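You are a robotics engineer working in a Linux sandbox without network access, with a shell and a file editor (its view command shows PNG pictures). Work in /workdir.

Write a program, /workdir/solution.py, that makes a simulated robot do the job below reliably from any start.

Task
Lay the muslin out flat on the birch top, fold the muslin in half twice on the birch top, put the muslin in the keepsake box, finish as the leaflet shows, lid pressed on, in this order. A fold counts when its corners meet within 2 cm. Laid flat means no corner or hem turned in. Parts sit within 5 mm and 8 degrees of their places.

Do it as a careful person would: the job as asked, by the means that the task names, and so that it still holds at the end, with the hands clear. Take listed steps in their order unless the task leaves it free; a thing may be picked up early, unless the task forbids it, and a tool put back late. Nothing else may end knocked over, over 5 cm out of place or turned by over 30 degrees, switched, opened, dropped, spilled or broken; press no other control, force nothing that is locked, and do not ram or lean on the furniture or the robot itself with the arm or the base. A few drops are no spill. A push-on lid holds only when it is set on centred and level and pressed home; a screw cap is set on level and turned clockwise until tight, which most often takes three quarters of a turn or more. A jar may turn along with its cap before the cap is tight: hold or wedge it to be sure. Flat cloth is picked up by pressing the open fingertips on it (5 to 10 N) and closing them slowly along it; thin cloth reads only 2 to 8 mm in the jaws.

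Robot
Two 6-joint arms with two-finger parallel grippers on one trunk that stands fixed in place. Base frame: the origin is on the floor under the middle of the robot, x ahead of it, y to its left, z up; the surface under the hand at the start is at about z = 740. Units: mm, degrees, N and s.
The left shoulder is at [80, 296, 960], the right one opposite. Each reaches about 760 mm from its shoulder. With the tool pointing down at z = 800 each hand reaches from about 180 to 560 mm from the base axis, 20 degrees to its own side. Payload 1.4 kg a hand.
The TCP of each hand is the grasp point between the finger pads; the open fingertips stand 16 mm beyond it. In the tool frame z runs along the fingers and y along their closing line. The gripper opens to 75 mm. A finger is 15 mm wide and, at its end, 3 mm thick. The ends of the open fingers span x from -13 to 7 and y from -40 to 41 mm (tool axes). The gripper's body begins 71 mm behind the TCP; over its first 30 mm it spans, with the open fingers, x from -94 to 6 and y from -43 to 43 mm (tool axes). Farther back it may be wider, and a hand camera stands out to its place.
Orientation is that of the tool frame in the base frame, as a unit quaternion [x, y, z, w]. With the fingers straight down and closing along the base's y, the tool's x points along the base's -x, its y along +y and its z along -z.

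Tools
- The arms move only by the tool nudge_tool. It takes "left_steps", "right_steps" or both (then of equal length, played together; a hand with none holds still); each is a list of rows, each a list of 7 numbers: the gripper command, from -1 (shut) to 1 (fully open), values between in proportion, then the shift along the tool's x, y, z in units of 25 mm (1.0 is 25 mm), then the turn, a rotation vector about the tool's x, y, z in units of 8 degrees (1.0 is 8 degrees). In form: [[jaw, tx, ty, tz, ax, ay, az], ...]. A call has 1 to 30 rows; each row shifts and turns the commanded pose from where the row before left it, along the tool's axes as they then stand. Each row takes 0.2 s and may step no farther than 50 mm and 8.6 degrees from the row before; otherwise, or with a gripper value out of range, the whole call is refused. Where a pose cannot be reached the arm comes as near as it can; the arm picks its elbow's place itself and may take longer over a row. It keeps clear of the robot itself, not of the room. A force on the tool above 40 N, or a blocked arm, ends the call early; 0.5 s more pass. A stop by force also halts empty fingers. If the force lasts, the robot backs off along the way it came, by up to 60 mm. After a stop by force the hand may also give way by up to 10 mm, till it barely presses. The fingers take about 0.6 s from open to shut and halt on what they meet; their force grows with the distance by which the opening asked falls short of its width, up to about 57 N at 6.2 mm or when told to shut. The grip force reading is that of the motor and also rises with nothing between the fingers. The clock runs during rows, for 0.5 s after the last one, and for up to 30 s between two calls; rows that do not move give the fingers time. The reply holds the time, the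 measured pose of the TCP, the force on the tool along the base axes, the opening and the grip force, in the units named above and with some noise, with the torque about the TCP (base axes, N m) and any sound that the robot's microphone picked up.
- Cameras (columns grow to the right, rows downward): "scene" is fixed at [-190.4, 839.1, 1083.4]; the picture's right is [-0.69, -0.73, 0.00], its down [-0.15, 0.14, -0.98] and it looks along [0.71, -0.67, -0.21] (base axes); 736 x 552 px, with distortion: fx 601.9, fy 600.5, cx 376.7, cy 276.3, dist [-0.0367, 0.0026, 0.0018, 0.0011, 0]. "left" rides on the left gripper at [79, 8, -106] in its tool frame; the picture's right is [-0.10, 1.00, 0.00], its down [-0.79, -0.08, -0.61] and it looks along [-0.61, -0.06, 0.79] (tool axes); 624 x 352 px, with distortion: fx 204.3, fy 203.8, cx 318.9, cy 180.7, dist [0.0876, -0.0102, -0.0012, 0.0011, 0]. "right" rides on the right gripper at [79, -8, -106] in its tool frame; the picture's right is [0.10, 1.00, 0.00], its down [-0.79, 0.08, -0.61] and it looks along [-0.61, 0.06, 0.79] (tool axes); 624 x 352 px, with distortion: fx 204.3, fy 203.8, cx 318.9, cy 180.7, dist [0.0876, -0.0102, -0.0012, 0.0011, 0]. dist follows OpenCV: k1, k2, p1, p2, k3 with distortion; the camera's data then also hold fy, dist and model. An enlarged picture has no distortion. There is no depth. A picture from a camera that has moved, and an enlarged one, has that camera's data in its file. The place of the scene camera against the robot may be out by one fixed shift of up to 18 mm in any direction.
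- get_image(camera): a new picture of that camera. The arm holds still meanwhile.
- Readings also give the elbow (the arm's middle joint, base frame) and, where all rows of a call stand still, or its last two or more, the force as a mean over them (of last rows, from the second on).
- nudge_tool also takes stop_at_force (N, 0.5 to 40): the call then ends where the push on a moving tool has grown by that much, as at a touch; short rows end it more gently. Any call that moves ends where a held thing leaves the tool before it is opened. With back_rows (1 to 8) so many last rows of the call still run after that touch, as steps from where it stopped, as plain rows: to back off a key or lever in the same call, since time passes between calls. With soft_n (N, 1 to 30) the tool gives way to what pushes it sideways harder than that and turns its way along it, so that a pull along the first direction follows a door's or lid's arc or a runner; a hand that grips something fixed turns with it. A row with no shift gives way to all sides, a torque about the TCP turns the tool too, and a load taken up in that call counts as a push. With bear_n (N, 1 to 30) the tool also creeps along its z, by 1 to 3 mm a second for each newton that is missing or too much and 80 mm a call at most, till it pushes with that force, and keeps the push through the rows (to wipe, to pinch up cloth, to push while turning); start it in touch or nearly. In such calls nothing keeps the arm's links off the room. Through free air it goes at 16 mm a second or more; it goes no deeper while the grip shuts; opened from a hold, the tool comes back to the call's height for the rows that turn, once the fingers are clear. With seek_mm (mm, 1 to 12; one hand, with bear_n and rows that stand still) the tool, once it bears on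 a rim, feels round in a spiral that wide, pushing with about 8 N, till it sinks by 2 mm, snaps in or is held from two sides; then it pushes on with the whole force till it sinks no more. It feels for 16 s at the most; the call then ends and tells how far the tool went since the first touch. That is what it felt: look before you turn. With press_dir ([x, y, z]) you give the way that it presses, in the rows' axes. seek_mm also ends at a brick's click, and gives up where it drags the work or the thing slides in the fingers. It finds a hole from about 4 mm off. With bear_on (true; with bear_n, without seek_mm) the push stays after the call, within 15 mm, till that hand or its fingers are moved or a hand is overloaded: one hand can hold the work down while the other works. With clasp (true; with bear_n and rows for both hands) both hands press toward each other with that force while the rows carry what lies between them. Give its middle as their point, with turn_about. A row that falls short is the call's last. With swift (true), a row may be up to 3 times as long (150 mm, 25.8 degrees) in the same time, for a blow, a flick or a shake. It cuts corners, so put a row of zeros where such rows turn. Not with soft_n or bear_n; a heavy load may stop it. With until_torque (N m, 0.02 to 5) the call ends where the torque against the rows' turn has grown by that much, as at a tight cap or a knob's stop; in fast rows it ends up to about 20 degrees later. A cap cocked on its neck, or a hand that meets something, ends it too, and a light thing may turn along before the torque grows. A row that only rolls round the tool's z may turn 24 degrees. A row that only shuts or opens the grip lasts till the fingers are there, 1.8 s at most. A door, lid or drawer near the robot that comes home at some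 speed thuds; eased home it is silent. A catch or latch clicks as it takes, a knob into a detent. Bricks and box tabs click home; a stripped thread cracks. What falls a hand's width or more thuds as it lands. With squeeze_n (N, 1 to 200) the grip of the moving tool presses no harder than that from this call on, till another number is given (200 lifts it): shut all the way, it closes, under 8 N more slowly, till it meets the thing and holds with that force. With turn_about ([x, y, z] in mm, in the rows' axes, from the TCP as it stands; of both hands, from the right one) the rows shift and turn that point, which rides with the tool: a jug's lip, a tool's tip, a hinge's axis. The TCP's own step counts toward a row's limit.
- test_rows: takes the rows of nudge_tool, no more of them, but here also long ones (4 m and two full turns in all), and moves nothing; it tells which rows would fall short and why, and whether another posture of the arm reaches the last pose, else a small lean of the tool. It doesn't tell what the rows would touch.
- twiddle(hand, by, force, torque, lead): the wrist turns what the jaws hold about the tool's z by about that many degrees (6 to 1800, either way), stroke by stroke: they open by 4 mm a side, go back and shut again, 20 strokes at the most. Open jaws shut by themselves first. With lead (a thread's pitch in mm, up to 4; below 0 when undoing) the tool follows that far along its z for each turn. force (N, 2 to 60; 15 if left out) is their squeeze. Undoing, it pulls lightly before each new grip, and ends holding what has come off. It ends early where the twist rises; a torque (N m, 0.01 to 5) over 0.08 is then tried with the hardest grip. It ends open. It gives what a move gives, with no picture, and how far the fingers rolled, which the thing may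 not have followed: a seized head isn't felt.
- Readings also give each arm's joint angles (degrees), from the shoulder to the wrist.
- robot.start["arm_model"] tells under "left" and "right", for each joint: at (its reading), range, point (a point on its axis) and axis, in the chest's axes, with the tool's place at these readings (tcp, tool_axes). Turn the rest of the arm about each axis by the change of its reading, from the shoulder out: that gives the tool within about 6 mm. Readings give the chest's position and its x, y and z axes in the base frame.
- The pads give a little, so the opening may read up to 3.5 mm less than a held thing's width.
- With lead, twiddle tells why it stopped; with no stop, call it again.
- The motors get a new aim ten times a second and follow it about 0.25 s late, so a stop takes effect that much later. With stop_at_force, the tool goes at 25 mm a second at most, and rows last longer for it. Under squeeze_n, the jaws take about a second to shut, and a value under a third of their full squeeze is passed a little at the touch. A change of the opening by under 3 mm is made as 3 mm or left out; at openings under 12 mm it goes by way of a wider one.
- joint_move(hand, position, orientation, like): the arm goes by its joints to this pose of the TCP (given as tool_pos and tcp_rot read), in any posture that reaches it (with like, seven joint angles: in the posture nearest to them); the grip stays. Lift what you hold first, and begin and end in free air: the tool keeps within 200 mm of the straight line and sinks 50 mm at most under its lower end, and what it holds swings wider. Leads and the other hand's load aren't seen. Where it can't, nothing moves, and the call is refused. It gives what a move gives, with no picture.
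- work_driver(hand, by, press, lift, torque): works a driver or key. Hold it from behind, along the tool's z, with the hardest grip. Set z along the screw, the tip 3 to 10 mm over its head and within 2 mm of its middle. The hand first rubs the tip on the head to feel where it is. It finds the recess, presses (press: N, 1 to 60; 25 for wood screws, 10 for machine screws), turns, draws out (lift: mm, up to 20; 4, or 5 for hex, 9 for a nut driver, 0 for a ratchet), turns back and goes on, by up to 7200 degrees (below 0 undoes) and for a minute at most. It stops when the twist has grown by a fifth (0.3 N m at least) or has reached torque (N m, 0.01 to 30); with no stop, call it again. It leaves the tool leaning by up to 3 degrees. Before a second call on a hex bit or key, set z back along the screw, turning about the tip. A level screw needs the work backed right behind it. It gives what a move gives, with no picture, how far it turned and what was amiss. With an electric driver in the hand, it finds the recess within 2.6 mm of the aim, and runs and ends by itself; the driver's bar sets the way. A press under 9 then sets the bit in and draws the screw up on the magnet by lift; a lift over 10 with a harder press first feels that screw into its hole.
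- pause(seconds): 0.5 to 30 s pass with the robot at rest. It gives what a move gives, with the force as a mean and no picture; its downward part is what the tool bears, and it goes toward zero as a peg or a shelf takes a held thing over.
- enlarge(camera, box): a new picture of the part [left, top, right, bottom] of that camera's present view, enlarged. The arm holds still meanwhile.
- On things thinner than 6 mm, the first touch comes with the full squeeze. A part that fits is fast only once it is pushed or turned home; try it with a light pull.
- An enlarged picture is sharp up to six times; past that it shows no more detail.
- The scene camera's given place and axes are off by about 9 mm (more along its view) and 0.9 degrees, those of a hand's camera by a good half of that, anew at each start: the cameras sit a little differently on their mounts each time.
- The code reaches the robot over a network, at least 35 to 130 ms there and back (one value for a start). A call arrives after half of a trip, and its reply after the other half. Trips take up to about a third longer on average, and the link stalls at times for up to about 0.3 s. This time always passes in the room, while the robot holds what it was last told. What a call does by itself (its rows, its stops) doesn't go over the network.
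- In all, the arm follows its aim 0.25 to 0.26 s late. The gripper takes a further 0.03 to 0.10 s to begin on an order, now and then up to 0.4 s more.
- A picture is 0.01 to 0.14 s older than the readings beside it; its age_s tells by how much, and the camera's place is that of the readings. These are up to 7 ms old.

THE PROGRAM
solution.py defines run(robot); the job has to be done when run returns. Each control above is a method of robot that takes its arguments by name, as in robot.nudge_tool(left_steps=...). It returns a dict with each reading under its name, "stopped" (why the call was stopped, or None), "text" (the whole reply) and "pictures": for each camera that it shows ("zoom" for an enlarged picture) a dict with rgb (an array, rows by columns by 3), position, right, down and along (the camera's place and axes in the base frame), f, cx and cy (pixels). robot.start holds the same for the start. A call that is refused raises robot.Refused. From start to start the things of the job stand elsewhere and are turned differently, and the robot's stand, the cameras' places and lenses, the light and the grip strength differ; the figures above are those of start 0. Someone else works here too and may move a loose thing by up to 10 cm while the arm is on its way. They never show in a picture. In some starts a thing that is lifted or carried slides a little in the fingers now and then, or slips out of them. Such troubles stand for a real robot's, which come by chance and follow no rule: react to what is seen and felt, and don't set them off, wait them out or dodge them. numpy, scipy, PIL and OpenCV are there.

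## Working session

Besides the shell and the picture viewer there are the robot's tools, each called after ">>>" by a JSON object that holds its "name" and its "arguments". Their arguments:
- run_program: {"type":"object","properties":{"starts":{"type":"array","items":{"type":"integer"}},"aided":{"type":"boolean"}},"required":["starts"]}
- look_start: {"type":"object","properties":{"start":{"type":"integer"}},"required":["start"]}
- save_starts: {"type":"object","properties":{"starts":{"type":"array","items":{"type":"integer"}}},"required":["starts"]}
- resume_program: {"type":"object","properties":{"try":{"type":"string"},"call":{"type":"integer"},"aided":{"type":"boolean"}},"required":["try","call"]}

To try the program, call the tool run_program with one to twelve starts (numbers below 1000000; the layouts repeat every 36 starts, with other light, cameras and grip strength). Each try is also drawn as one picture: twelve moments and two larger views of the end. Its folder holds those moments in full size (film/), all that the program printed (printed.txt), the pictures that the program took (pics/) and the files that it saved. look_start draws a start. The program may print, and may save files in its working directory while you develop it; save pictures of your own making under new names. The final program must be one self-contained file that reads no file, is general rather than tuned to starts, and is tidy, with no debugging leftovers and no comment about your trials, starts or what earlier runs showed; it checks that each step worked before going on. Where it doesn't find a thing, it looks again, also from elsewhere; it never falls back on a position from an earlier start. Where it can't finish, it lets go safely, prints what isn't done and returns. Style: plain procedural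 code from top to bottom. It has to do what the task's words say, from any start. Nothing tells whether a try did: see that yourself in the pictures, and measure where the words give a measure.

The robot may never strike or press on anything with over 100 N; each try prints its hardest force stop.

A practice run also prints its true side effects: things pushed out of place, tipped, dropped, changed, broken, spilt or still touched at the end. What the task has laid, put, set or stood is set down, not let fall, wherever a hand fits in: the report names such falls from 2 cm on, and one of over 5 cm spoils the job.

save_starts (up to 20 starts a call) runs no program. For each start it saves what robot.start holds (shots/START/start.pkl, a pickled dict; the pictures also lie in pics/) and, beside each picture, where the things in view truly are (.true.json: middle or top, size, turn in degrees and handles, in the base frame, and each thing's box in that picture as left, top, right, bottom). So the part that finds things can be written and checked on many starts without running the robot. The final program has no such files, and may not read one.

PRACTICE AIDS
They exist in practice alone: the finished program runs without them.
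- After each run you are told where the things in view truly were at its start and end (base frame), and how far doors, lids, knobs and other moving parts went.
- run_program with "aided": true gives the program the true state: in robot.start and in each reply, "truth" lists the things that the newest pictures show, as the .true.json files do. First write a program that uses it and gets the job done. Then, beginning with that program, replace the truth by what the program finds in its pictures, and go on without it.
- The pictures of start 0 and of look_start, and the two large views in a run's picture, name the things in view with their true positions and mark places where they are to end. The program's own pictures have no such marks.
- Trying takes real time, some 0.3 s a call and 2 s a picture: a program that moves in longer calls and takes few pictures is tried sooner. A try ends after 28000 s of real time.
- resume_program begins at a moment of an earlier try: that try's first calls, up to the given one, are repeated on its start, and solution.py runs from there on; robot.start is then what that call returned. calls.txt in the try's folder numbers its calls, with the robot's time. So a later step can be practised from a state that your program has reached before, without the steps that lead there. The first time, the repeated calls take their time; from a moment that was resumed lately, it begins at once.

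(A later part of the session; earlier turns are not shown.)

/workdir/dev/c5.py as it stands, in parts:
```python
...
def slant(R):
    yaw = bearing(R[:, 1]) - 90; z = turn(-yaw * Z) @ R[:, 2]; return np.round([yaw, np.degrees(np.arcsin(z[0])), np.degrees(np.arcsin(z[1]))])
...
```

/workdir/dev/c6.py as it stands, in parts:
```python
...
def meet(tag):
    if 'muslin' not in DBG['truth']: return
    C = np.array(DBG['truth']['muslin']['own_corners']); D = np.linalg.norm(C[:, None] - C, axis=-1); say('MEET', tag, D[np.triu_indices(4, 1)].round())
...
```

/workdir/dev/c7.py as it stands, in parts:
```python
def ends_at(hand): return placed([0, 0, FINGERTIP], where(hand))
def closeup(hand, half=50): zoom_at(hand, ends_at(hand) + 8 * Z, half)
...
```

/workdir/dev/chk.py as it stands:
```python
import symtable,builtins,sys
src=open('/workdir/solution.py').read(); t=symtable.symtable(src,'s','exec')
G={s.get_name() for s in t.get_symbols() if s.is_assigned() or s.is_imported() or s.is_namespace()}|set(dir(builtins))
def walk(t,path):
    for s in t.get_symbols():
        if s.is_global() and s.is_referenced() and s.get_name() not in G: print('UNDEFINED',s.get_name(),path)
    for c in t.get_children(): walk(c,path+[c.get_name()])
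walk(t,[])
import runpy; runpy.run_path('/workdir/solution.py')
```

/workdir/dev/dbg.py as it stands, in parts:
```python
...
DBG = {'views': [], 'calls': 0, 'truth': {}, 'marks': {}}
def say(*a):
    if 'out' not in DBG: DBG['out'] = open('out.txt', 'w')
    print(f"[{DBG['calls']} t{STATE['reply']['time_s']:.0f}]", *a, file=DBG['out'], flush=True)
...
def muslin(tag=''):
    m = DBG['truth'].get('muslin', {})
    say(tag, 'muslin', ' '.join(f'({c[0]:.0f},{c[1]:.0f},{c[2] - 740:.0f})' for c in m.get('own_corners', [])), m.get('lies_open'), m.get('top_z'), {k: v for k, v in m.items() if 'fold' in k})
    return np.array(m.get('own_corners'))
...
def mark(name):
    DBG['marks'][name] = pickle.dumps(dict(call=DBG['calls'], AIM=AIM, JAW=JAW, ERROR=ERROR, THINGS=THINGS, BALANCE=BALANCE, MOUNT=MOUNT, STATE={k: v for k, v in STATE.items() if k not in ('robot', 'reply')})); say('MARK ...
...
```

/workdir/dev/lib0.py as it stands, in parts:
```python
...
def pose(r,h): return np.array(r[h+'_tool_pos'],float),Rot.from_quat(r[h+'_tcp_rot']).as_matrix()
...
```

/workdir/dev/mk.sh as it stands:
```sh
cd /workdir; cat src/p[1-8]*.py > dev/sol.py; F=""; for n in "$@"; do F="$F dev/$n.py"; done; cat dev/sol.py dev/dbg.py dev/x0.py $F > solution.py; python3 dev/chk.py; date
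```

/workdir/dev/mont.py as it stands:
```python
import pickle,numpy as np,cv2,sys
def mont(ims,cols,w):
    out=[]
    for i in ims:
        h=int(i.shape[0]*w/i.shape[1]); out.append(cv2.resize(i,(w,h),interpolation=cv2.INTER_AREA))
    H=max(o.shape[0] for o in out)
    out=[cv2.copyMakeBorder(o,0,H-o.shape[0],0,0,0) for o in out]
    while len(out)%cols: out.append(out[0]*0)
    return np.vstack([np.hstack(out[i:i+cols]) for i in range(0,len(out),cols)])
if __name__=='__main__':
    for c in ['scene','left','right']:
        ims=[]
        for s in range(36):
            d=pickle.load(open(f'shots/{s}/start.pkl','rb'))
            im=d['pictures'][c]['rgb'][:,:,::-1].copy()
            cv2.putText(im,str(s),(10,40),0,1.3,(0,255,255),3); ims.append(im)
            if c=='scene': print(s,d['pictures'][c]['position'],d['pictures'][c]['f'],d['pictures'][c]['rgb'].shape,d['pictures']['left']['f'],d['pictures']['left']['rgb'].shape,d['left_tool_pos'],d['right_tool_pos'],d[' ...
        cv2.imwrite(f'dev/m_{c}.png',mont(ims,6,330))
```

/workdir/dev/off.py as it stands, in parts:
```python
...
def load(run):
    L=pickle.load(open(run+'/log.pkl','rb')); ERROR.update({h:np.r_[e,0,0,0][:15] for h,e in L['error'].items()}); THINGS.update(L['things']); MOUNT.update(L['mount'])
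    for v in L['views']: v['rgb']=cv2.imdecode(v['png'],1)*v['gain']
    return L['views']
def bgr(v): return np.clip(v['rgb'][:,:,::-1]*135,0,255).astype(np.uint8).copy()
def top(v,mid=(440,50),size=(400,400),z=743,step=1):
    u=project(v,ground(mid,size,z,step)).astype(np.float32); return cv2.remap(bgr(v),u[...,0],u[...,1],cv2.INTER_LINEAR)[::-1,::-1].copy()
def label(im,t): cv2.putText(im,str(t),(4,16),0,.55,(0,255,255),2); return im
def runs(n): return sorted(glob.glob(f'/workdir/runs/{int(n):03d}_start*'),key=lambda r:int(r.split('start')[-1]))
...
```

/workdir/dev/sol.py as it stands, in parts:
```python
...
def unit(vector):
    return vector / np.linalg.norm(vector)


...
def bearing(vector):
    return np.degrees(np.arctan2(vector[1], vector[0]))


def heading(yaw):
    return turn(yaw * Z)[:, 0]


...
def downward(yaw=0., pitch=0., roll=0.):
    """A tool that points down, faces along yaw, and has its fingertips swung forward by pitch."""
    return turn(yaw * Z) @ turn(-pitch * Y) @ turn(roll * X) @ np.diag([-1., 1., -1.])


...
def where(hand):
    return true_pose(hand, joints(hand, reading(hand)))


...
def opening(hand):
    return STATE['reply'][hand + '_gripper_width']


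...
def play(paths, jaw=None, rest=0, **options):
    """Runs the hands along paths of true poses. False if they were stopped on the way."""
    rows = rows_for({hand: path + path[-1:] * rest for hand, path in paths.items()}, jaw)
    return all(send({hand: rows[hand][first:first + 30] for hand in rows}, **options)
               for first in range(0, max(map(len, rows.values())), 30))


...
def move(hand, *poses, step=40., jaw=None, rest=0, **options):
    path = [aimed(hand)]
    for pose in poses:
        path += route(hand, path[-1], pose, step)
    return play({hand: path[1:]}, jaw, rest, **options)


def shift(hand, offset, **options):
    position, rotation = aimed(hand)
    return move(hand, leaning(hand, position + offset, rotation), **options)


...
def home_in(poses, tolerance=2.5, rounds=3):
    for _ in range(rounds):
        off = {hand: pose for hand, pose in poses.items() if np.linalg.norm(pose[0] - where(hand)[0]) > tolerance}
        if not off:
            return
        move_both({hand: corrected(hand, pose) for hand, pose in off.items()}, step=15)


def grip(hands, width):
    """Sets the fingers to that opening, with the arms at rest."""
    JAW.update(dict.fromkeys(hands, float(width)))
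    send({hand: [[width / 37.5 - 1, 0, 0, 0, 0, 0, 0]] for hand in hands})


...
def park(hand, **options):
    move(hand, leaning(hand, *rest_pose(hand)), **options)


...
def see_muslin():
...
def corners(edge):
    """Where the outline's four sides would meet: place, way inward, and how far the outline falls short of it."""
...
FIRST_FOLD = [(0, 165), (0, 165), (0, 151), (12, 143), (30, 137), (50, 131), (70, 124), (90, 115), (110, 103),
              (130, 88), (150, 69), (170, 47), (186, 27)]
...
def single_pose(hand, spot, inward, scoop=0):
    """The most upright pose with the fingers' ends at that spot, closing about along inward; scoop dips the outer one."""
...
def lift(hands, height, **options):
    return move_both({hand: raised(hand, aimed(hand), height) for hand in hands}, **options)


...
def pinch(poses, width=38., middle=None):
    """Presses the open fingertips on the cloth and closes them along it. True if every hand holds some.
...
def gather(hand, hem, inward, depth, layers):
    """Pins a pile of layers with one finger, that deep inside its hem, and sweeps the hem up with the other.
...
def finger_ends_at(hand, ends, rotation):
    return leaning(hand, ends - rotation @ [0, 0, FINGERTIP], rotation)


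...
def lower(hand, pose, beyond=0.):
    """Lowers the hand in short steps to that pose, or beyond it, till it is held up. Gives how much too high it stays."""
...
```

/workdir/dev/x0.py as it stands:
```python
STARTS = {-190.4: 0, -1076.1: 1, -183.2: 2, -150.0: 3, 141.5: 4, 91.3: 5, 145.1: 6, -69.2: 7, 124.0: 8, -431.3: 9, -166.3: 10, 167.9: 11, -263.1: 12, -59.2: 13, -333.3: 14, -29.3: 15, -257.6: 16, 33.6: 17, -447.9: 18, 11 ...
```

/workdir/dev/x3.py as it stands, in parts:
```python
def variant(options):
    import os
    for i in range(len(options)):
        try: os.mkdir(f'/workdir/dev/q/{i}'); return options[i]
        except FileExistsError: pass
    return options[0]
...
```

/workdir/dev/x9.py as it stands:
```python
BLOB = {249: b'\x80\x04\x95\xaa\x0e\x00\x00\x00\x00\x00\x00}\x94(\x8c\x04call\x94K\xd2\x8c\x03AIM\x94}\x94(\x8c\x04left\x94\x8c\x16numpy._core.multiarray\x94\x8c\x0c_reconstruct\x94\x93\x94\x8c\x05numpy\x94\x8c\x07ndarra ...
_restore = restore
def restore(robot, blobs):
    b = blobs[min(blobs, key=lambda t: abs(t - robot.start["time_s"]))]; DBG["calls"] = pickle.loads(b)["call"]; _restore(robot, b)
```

```bash
cd /workdir/dev; for r in 084 085 086 087; do echo $r; grep -h 'variant\| down \| up \|!!\|MEET\|lip\|look.*muslin' ../runs/${r}_start*/out.txt | cut -d']' -f2- | cut -c1-110; done; cat > vs.py <<'E'
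from off import *
# vs.py RUNS : zooms, then top views of each look and of the stowed state
ims=[]
for n in sys.argv[1].split(','):
  for r in ([f'../runs/{n}'] if 'start' in n else runs(n)):
    V=load(r); row=[]
    for v in V:
        if v.get('zoom'): row.append(cv2.resize(bgr(v)[:,70:-70],(300,220)))
    row=[row[int(i)] for i in sys.argv[2].split(',') if int(i)<len(row)] if sys.argv[2] else []
    for v in ([v for v in V if 'see_muslin' in v['tag']][-2:-1]+[v for v in V if 'stowed' in v['tag']][-1:]):
        m=v['truth']['muslin']; mid=np.array(m['centre']); im=top(v,mid,(220,300),748,1)[:220,:300].copy()
        for j,c in enumerate(m['own_corners']): cv2.circle(im,(int(150-(c[1]-mid[1])),int(110-(c[0]-mid[0]))),2,(0,0,255),-1)
        row.append(im)
    N=len(sys.argv[2].split(','))*bool(sys.argv[2])+2; row+=[row[0]*0]*(N-len(row)); label(row[0],r[-12:].split('/')[-1]); ims+=row
K=int(sys.argv[3]) if len(sys.argv)>3 else N
cv2.imwrite('a.png',mont(ims,K,min(300,1500//K)))
E
python3 vs.py 84,85,86,87 1,3,4,5
```

```text
084
 look 6 muslin (438,228,7) (432,-45,2) (416,-45,3) (434,227,5) 0.5 767.0 {}
 MEET start [273. 274.   5.  16. 272. 273.]
      down outer -14.9 inner 30.0 w 44.9 z 1.5 aim-u 4.8 aim-z -10.3 slope 2.8
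      up outer 25.9 inner 28.2 w 2.3 z 10.8 aim-u -0.3 aim-z 0.4 slope 3.6
    lip 22 end [374.5 191.1 740. ] start [367.  -62.7 740. ]
 look 7 muslin (445,187,2) (446,202,13) (488,84,1) (436,191,1) 0.33 764.0 {}
 MEET twice [ 19. 112.  10. 126.  19. 119.]
      down outer -12.6 inner 40.5 w 53.1 z 0.8 aim-u 4.8 aim-z -14.0 slope 4.9
      up outer 36.3 inner 38.9 w 2.6 z 4.5 aim-u 0.7 aim-z 5.5 slope 5.7
 MEET stowed [ 28. 100.  93. 124. 120.  34.]
085
 look 7 muslin (432,221,1) (426,-53,1) (429,-53,10) (433,212,10) 0.49 759.0 {}
 MEET start [274. 274.  13.   9. 265. 265.]
      down outer -13.4 inner 31.5 w 44.9 z 1.6 aim-u 9.8 aim-z -16.7 slope 2.7
      up outer 24.9 inner 26.9 w 2.0 z 8.8 aim-u 2.0 aim-z -2.7 slope 3.3
    lip 24 end [364.4 186.8 740. ] start [364.2 -64.8 740. ]
 look 8 muslin (432,188,1) (358,114,4) (439,199,13) (433,181,8) 0.26 780.0 {}
 MEET twice [105.  18.  10. 118. 101.  20.]
      down outer -11.7 inner 41.4 w 53.1 z 1.1 aim-u 1.9 aim-z -14.8 slope 5.0
      up outer 36.3 inner 39.6 w 3.3 z 5.9 aim-u -1.0 aim-z 2.5 slope 5.4
 MEET stowed [ 86.  43.  44. 117.  89.  35.]
086
 look 9 muslin (435,218,4) (409,-56,1) (415,-57,4) (438,218,5) 0.49 765.0 {}
 MEET start [275. 276.   3.   7. 276. 276.]
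      down outer -12.1 inner 32.3 w 44.4 z 1.3 aim-u 5.9 aim-z -15.0 slope 2.8
      up outer 28.4 inner 31.4 w 3.0 z 11.2 aim-u 0.3 aim-z -2.3 slope 3.0
    lip 30 end [377.  179.5 740. ] start [350.5 -66.9 740. ]
 look 10 muslin (443,174,1) (425,165,28) (452,185,7) (446,175,2) 0.25 768.0 {}
 MEET twice [34. 15.  3. 40. 35. 13.]
      down outer -12.4 inner 40.5 w 52.9 z 0.9 aim-u 6.4 aim-z -10.6 slope 4.8
      up outer 31.5 inner 37.9 w 6.4 z 4.3 aim-u 1.8 aim-z 8.8 slope 5.2
 MEET stowed [29. 23.  4. 22. 27. 19.]
087
 look 8 muslin (434,229,1) (437,-42,1) (430,-46,3) (429,230,1) 0.5 754.0 {}
 MEET start [271. 275.   5.   8. 272. 276.]
      down outer -12.0 inner 33.0 w 45.0 z 2.6 aim-u 5.7 aim-z -17.4 slope 3.1
      up outer 27.8 inner 31.7 w 3.9 z 12.4 aim-u 0.2 aim-z -5.9 slope 3.6
    lip 29 end [368.9 188.2 740. ] start [362.2 -62.2 740. ]
 look 9 muslin (444,185,1) (427,196,20) (432,194,20) (440,184,1) 0.27 762.0 {}
 MEET twice [28. 24.  4.  5. 26. 23.]
      down outer -10.4 inner 42.1 w 52.5 z 1.6 aim-u 0.7 aim-z -10.4 slope 5.4
      up outer 32.3 inner 35.0 w 2.7 z 3.8 aim-u 1.6 aim-z 7.1 slope 4.6
 MEET stowed [187. 202.   4.  15. 189. 205.]
```

View /workdir/dev/a.png

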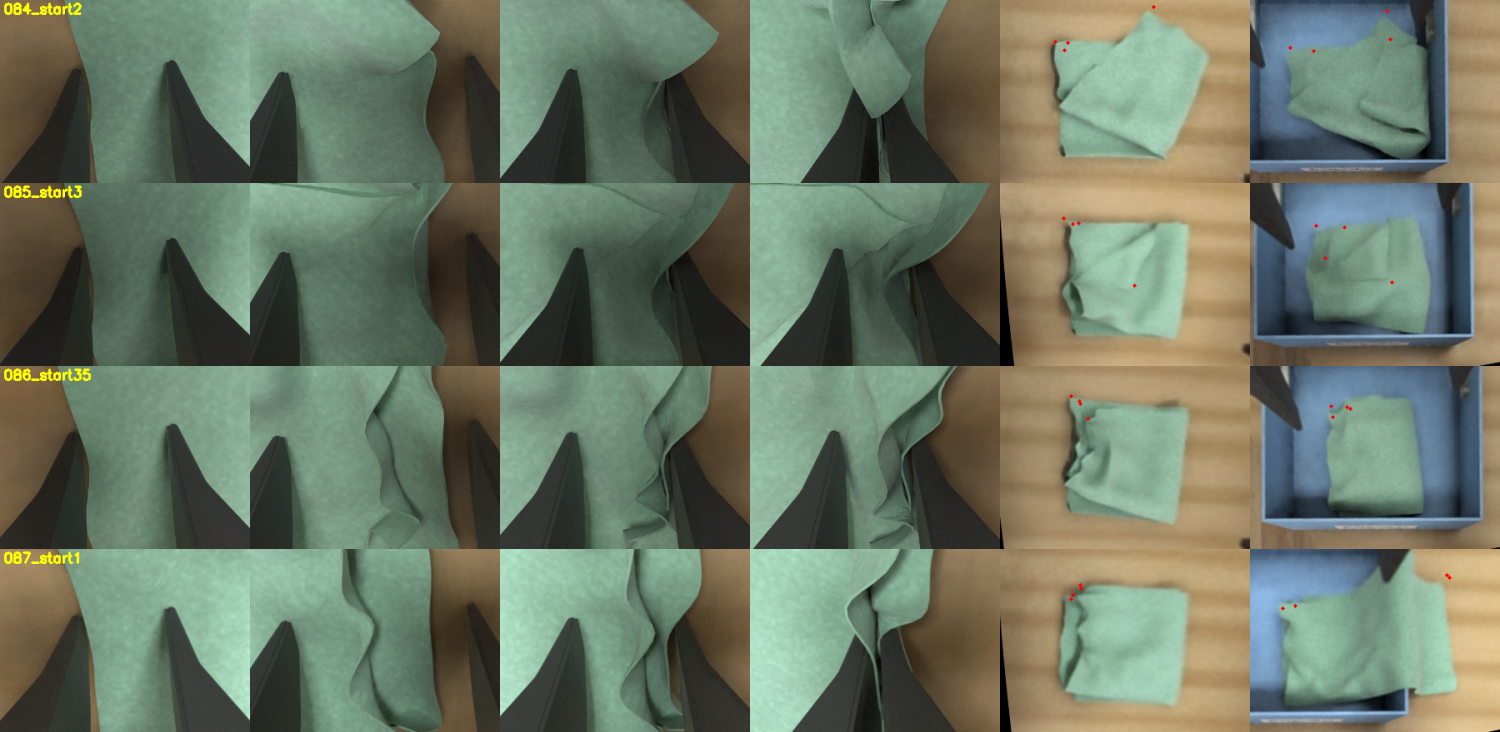

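```bash
cd /workdir
cat > dev/e53.py <<'E'
def tips_to(p, yaw, pitch=0, roll=0): return finger_ends_at('left', np.array(p, float), downward(yaw, pitch, roll))
def main(robot):
    restore(robot, BLOB); v = variant(VARIANTS); say('variant', v); lift_by, part, z, w2 = v
    views, edge = see_muslin(); meet('start'); found = corners(edge)
    near, far = ((found[e, 'left'][0] + found[e, 'right'][0]) / 2 for e in (-1, 1)); ahead = unit(far - near); yaw = bearing(ahead); along = heading(yaw + 90)
    park('right'); pose = single_pose('left', near + 10 * ahead, along); pitch = slant(pose[1])[1]; say('pitch', slant(pose[1]))
    pinch({'left': pose}, 46); closeup('left', 110)
    shift('left', (lift_by - 14) * Z, step=12, rest=1); closeup('left', 150); muslin('tent')
    if part:
        grip(['left'], w2); closeup('left', 150)
        spot = near + part * (far - near)
        move('left', tips_to(spot + lift_by * Z, yaw), tips_to(spot + (z + 12) * Z, yaw), step=12); home_in({'left': tips_to(spot + (z + 12) * Z, yaw)}, 1.5); lower('left', tips_to(spot + z * Z, yaw)); closeup('left', 150)
        grip(['left'], 0); say('   second', opening('left'), ends_at('left') - spot); pitch = 0
    else: spot = near + 10 * ahead; pitch = z
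    way = [(0, 60), (-10, 100), (-40, 140), (-80, 165)] + [(run - 80, h) for run, h in FIRST_FOLD]
    play({'left': [tips_to(spot + r * along + (h - 16) * Z, yaw, pitch) for r, h in way[:5]]}, rest=2); closeup('left', 250); muslin('hung'); say('   w', opening('left'))
    play({'left': [tips_to(spot + r * along + (h - 16) * Z, yaw, pitch) for r, h in way[5:]]}); back = where('left')
    grip(['left'], 30); lift(['left'], 100, step=20)
    DBG['meet'] = 'twice'; views, edge = see_muslin(); mark('twice')
VARIANTS = [(55, .5, 5, 56), (35, .5, 4, 46), (75, .55, 12, 60), (55, 0, 25, 0)]
E
rm -rf dev/q; mkdir dev/q; chmod 777 dev/q; bash dev/mk.sh x1 x3 c5 c6 c7 x9 e53
```

```text
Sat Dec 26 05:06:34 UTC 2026
```

```bash
cd /workdir && ls && wc -l src/*.py && cat dev/e53.py && cat dev/x3.py && cat dev/c7.py
```

```text
__pycache__
dev
pics
runs
shots
solution.py
src
start0
  283 src/p1_arm.py
  285 src/p2_see.py
  504 src/p3_cloth.py
  383 src/p4_parts.py
  102 src/p5_job.py
 1557 total
def tips_to(p, yaw, pitch=0, roll=0): return finger_ends_at('left', np.array(p, float), downward(yaw, pitch, roll))
def main(robot):
    restore(robot, BLOB); v = variant(VARIANTS); say('variant', v); lift_by, part, z, w2 = v
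    views, edge = see_muslin(); meet('start'); found = corners(edge)
    near, far = ((found[e, 'left'][0] + found[e, 'right'][0]) / 2 for e in (-1, 1)); ahead = unit(far - near); yaw = bearing(ahead); along = heading(yaw + 90)
    park('right'); pose = single_pose('left', near + 10 * ahead, along); pitch = slant(pose[1])[1]; say('pitch', slant(pose[1]))
    pinch({'left': pose}, 46); closeup('left', 110)
    shift('left', (lift_by - 14) * Z, step=12, rest=1); closeup('left', 150); muslin('tent')
    if part:
        grip(['left'], w2); closeup('left', 150)
        spot = near + part * (far - near)
        move('left', tips_to(spot + lift_by * Z, yaw), tips_to(spot + (z + 12) * Z, yaw), step=12); home_in({'left': tips_to(spot + (z + 12) * Z, yaw)}, 1.5); lower('left', tips_to(spot + z * Z, yaw)); closeup('left', 150)
        grip(['left'], 0); say('   second', opening('left'), ends_at('left') - spot); pitch = 0
    else: spot = near + 10 * ahead; pitch = z
    way = [(0, 60), (-10, 100), (-40, 140), (-80, 165)] + [(run - 80, h) for run, h in FIRST_FOLD]
    play({'left': [tips_to(spot + r * along + (h - 16) * Z, yaw, pitch) for r, h in way[:5]]}, rest=2); closeup('left', 250); muslin('hung'); say('   w', opening('left'))
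    play({'left': [tips_to(spot + r * along + (h - 16) * Z, yaw, pitch) for r, h in way[5:]]}); back = where('left')
    grip(['left'], 30); lift(['left'], 100, step=20)
    DBG['meet'] = 'twice'; views, edge = see_muslin(); mark('twice')
VARIANTS = [(55, .5, 5, 56), (35, .5, 4, 46), (75, .55, 12, 60), (55, 0, 25, 0)]
def variant(options):
    import os
    for i in range(len(options)):
        try: os.mkdir(f'/workdir/dev/q/{i}'); return options[i]
        except FileExistsError: pass
    return options[0]
def zoom_at(hand, p, half=40):
    v = picture(hand); u = project(v, np.array(p, float)); b = np.clip([u[0] - half, u[1] - half * .56, u[0] + half, u[1] + half * .56], 0, [623, 351, 623, 351])
    as_view(hand, STATE['robot'].enlarge(camera=hand, box=[int(x) for x in b])['pictures']['zoom']); DBG['views'][-1]['zoom'] = 1; del DBG['views'][-2]
def ends_at(hand): return placed([0, 0, FINGERTIP], where(hand))
def closeup(hand, half=50): zoom_at(hand, ends_at(hand) + 8 * Z, half)
def note(hand, hem, u, t):
    c = (ends_at(hand) - hem) @ u; w = opening(hand); R = where(hand)[1]
    say('    ', t, 'outer %.1f inner %.1f w %.1f z %.1f aim-u %.1f aim-z %.1f slope %.1f' % (c - w / 2, c + w / 2, w, ends_at(hand)[2] - 740, (aimed(hand)[0] - where(hand)[0]) @ u, (aimed(hand)[0] - where(hand)[0])[2], np.degrees(np.arcsin((R[:, 1] * np.sign(R[:, 1] @ u))[2]))))
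    if t in ('down', 'up') or t == 'close' and 20 < w < 29: closeup(hand, 70)
```

```bash
cd /workdir && cat src/p1_arm.py
```

```text
"""Lay out and fold the muslin, pack the keepsake box as the leaflet shows, and press its lid on.

Lengths are in mm and angles in degrees, in the base frame. A pose is (position, rotation matrix).
"""
import cv2
import numpy as np
from scipy.ndimage import map_coordinates
from scipy.spatial.transform import Rotation

HANDS = ('left', 'right')
SIDE = {'left': 1, 'right': -1}
X, Y, Z = np.eye(3)
TABLE = 740.
FINGERTIP = 16.
JOINT_RANGE = np.array([[-140, 140], [-88, 118], [16, 175], [-88, 88], [-88, 88], [-118, 118.]])
HAND_HULL = np.array([[79, 0, -106], [-94, -43, -71], [-94, 43, -71], [6, -43, -71], [6, 43, -71.]])
TRUNK_FRONT, TRUNK_TOP = 190., 895.

STATE = {}                                          # the robot and its newest readings
AIM = {}                                            # each hand's commanded pose, as the motors read
JAW = {}                                            # each hand's commanded opening
ERROR = {hand: np.zeros(15) for hand in HANDS}      # joint offsets, camera shift and turn, shoulder shift
THINGS = {}                                         # the pose in which each thing was last seen


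# ---------------------------------------------------------------- geometry

def turn(vector):
    return cv2.Rodrigues(np.radians(np.asarray(vector, float)))[0]


def turn_vector(rotation):
    return Rotation.from_matrix(rotation).as_rotvec(degrees=True)


def unit(vector):
    return vector / np.linalg.norm(vector)


def distance(a, b):
    return np.linalg.norm(np.asarray(a)[..., :2] - np.asarray(b)[..., :2], axis=-1)


def bearing(vector):
    return np.degrees(np.arctan2(vector[1], vector[0]))


def heading(yaw):
    return turn(yaw * Z)[:, 0]


def wrap(angle, period=360):
    return (angle + period / 2) % period - period / 2


def at_height(point, z):
    return np.array([point[0], point[1], z], float)


def placed(points, pose):
    return np.asarray(points) @ pose[1].T + pose[0]


def downward(yaw=0., pitch=0., roll=0.):
    """A tool that points down, faces along yaw, and has its fingertips swung forward by pitch."""
    return turn(yaw * Z) @ turn(-pitch * Y) @ turn(roll * X) @ np.diag([-1., 1., -1.])


# ---------------------------------------------------------------- kinematics

def shoulder(hand):
    return np.array([60., 300. * SIDE[hand], 960.])


def azimuth(hand, point):
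    return bearing(np.asarray(point)[:2] - shoulder(hand)[:2])


def tool_pose(hand, q):
    rotation = turn(q[0] * Z)
    position = shoulder(hand) + rotation @ [20, 0, 0]
    for angle, link in zip(q[1:4], ([0, 0, 264.2], [-59.8, 0, 245], [0, 0, 73.8])):
        rotation = rotation @ turn(angle * Y)
        position = position + rotation @ link
    rotation = rotation @ turn(q[4] * X) @ turn(q[5] * Z)
    return position + rotation @ [44.1, 0, 166.6], rotation


def joints(hand, pose):
    """The joint angles for a pose; beyond the arm's length, those of the stretched arm."""
    position, rotation = pose
    wrist = position - rotation @ [44.1, 0, 166.6] - shoulder(hand)
    swing = bearing(wrist)
    local = turn(-swing * Z) @ rotation
    side = np.degrees(np.arcsin(-local[1, 2]))
    pitch = np.degrees(np.arctan2(local[0, 2], local[2, 2])) % 360
    roll = bearing((turn(-side * X) @ turn(-pitch * Y) @ local)[:, 0])
    out = np.hypot(*wrist[:2]) - 20 - 73.8 * np.sin(np.radians(pitch))
    up = wrist[2] - 73.8 * np.cos(np.radians(pitch))
    bend = np.arccos(np.clip((out ** 2 + up ** 2 - 264.2 ** 2 - 252.2 ** 2) / (2 * 264.2 * 252.2), -1, 1))
    upper = np.degrees(np.arctan2(out, up) - np.arctan2(252.2 * np.sin(bend), 264.2 + 252.2 * np.cos(bend)))
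    elbow = np.degrees(bend) + 13.72
    return np.array([swing, upper, elbow, pitch - upper - elbow, side, roll])


def slack(q, error):
    """How far the joints truly stand from their readings: fixed offsets and the elbow's sag."""
    return error[:6] + [0, 0, .55 * np.sin(np.radians(q[1] + q[2] - 14)), 0, 0, 0]


def true_pose(hand, q, error=None):
    error = ERROR[hand] if error is None else error
    position, rotation = tool_pose(hand, q + slack(q, error))
    return position + error[12:], rotation


def read_joints(hand, pose):
    q = joints(hand, (pose[0] - ERROR[hand][12:], pose[1]))
    return q - slack(q, ERROR[hand])


def reachable(hand, pose, margin=3.):
    q, hull = read_joints(hand, pose), placed(HAND_HULL, pose)
    return bool(np.all(q > JOINT_RANGE[:, 0] + margin) and np.all(q < JOINT_RANGE[:, 1] - margin) and q[2] > 35
                and np.all((hull[:, 0] > TRUNK_FRONT + margin) | (hull[:, 2] > TRUNK_TOP)))


def leaning(hand, position, rotation):
    """That pose, leant as little as the arm needs to reach it, and drawn toward its resting pose if that is not enough."""
    for part in np.arange(0, 1, .05):
        point, axes = between((np.asarray(position, float), rotation), rest_pose(hand), part)
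        for lean in sorted(range(-24, 70, 2), key=abs):
            pose = point, turn(lean * heading(azimuth(hand, point) - 90)) @ axes
            if reachable(hand, pose):
                return pose
    return rest_pose(hand)


def pitched(hand, ends, yaw, least=0):
    """The pose with the fingers' ends at that point, closing level, and pitched as little as the arm needs."""
    for pitch in range(least, 50, 2):
        rotation = downward(yaw, pitch)
        pose = ends - rotation @ [0, 0, FINGERTIP], rotation
        if reachable(hand, pose, 5) and reachable(hand, (pose[0] + 25 * Z, rotation), 2):
            return pose
    return None


def raised(hand, pose, height):
    return leaning(hand, pose[0] + height * Z, pose[1])


# ---------------------------------------------------------------- motion

def reading(hand):
    reply = STATE['reply']
    return np.array(reply[hand + '_tool_pos'], float), Rotation.from_quat(reply[hand + '_tcp_rot']).as_matrix()


def where(hand):
    return true_pose(hand, joints(hand, reading(hand)))


def aimed(hand):
    return true_pose(hand, joints(hand, AIM[hand]))


def opening(hand):
    return STATE['reply'][hand + '_gripper_width']


def step_count(a, b, step, spin=None):
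    angle = np.linalg.norm(turn_vector(a[1].T @ b[1]))
    return max(1, int(np.ceil(max(np.linalg.norm(b[0] - a[0]) / step, angle / (spin or min(7.5, step / 4 + 2))))))


def between(a, b, part):
    return a[0] + (b[0] - a[0]) * part, a[1] @ turn(turn_vector(a[1].T @ b[1]) * part)


def route(hand, a, b, step=40., count=None):
    """Poses along the straight line from a to b; by way of the joints where that is out of reach."""
    count = count or step_count(a, b, step)
    path = [between(a, b, (i + 1) / count) for i in range(count)]
    if all(reachable(hand, pose, .5) for pose in path[:-1]):
        return path
    first, last = read_joints(hand, a), read_joints(hand, b)
    while True:
        path = [true_pose(hand, first + (last - first) * (i + 1) / count) for i in range(count)]
        if all(step_count(u, v, step) == 1 for u, v in zip([a] + path, path)):
            return path
        count += 1


def rows_for(paths, jaw):
    """The rows that take the hands along their paths; long steps are split, and AIM and JAW follow."""
    rows = {hand: [] for hand in paths}
    JAW.update({} if jaw is None else dict.fromkeys(paths, float(jaw)))
    for i in range(max(len(path) for path in paths.values())):
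        legs = {hand: (AIM[hand], tool_pose(hand, read_joints(hand, path[min(i, len(path) - 1)])))
                for hand, path in paths.items()}
        count = max(step_count(*leg, 48, 8.3) for leg in legs.values())
        for hand, leg in legs.items():
            for part in np.arange(1, count + 1) / count:
                (position, rotation), AIM[hand] = AIM[hand], between(*leg, part)
                step = np.r_[rotation.T @ (AIM[hand][0] - position) / 25, turn_vector(rotation.T @ AIM[hand][1]) / 8]
                rows[hand].append([JAW[hand] / 37.5 - 1] + np.round(step, 6).tolist())
    return rows


def send(rows, **options):
    """Has the hands run their rows, and listens for the lid. False if they were stopped on the way."""
    reply = STATE['reply'] = STATE['robot'].nudge_tool(**{hand + '_steps': rows[hand] for hand in rows}, **options)
    STATE['snapped'] = 'pop' not in reply['text'] and ('snap' in reply['text'] or STATE.get('snapped'))
    if not reply['stopped'] and 'as far as' not in reply['text']:
        return True
    for hand in rows:
        AIM[hand] = reading(hand)
        if not reply['stopped']:
            renew_aim(hand)
    return False


def play(paths, jaw=None, rest=0, **options):
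    """Runs the hands along paths of true poses. False if they were stopped on the way."""
    rows = rows_for({hand: path + path[-1:] * rest for hand, path in paths.items()}, jaw)
    return all(send({hand: rows[hand][first:first + 30] for hand in rows}, **options)
               for first in range(0, max(map(len, rows.values())), 30))


def renew_aim(hand):
    """Gives the robot the hand's aim outright, after rows that it could not follow to their end."""
    try:
        STATE['reply'] = STATE['robot'].joint_move(hand=hand, position=AIM[hand][0].tolist(),
                                                   orientation=Rotation.from_matrix(AIM[hand][1]).as_quat().tolist())
    except STATE['robot'].Refused:
        pass


def move(hand, *poses, step=40., jaw=None, rest=0, **options):
    path = [aimed(hand)]
    for pose in poses:
        path += route(hand, path[-1], pose, step)
    return play({hand: path[1:]}, jaw, rest, **options)


def shift(hand, offset, **options):
    position, rotation = aimed(hand)
    return move(hand, leaning(hand, position + offset, rotation), **options)


def move_both(poses, step=40., jaw=None, rest=0, count=None, **options):
    count = count or max(step_count(aimed(hand), pose, step) for hand, pose in poses.items())
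    paths = {hand: route(hand, aimed(hand), pose, step, count) for hand, pose in poses.items()}
    return play(paths, jaw, rest, **options)


def corrected(hand, pose, gain=.85):
    """The hand's aim, moved on by what the hand still lacks of that pose."""
    (position, rotation), aim = where(hand), aimed(hand)
    return aim[0] + gain * (pose[0] - position), turn(gain * turn_vector(pose[1] @ rotation.T)) @ aim[1]


def home_in(poses, tolerance=2.5, rounds=3):
    for _ in range(rounds):
        off = {hand: pose for hand, pose in poses.items() if np.linalg.norm(pose[0] - where(hand)[0]) > tolerance}
        if not off:
            return
        move_both({hand: corrected(hand, pose) for hand, pose in off.items()}, step=15)


def grip(hands, width):
    """Sets the fingers to that opening, with the arms at rest."""
    JAW.update(dict.fromkeys(hands, float(width)))
    send({hand: [[width / 37.5 - 1, 0, 0, 0, 0, 0, 0]] for hand in hands})


def rest_pose(hand):
    return np.array([280., 300. * SIDE[hand], 980.]), downward()


def park(hand, **options):
    move(hand, leaning(hand, *rest_pose(hand)), **options)
```

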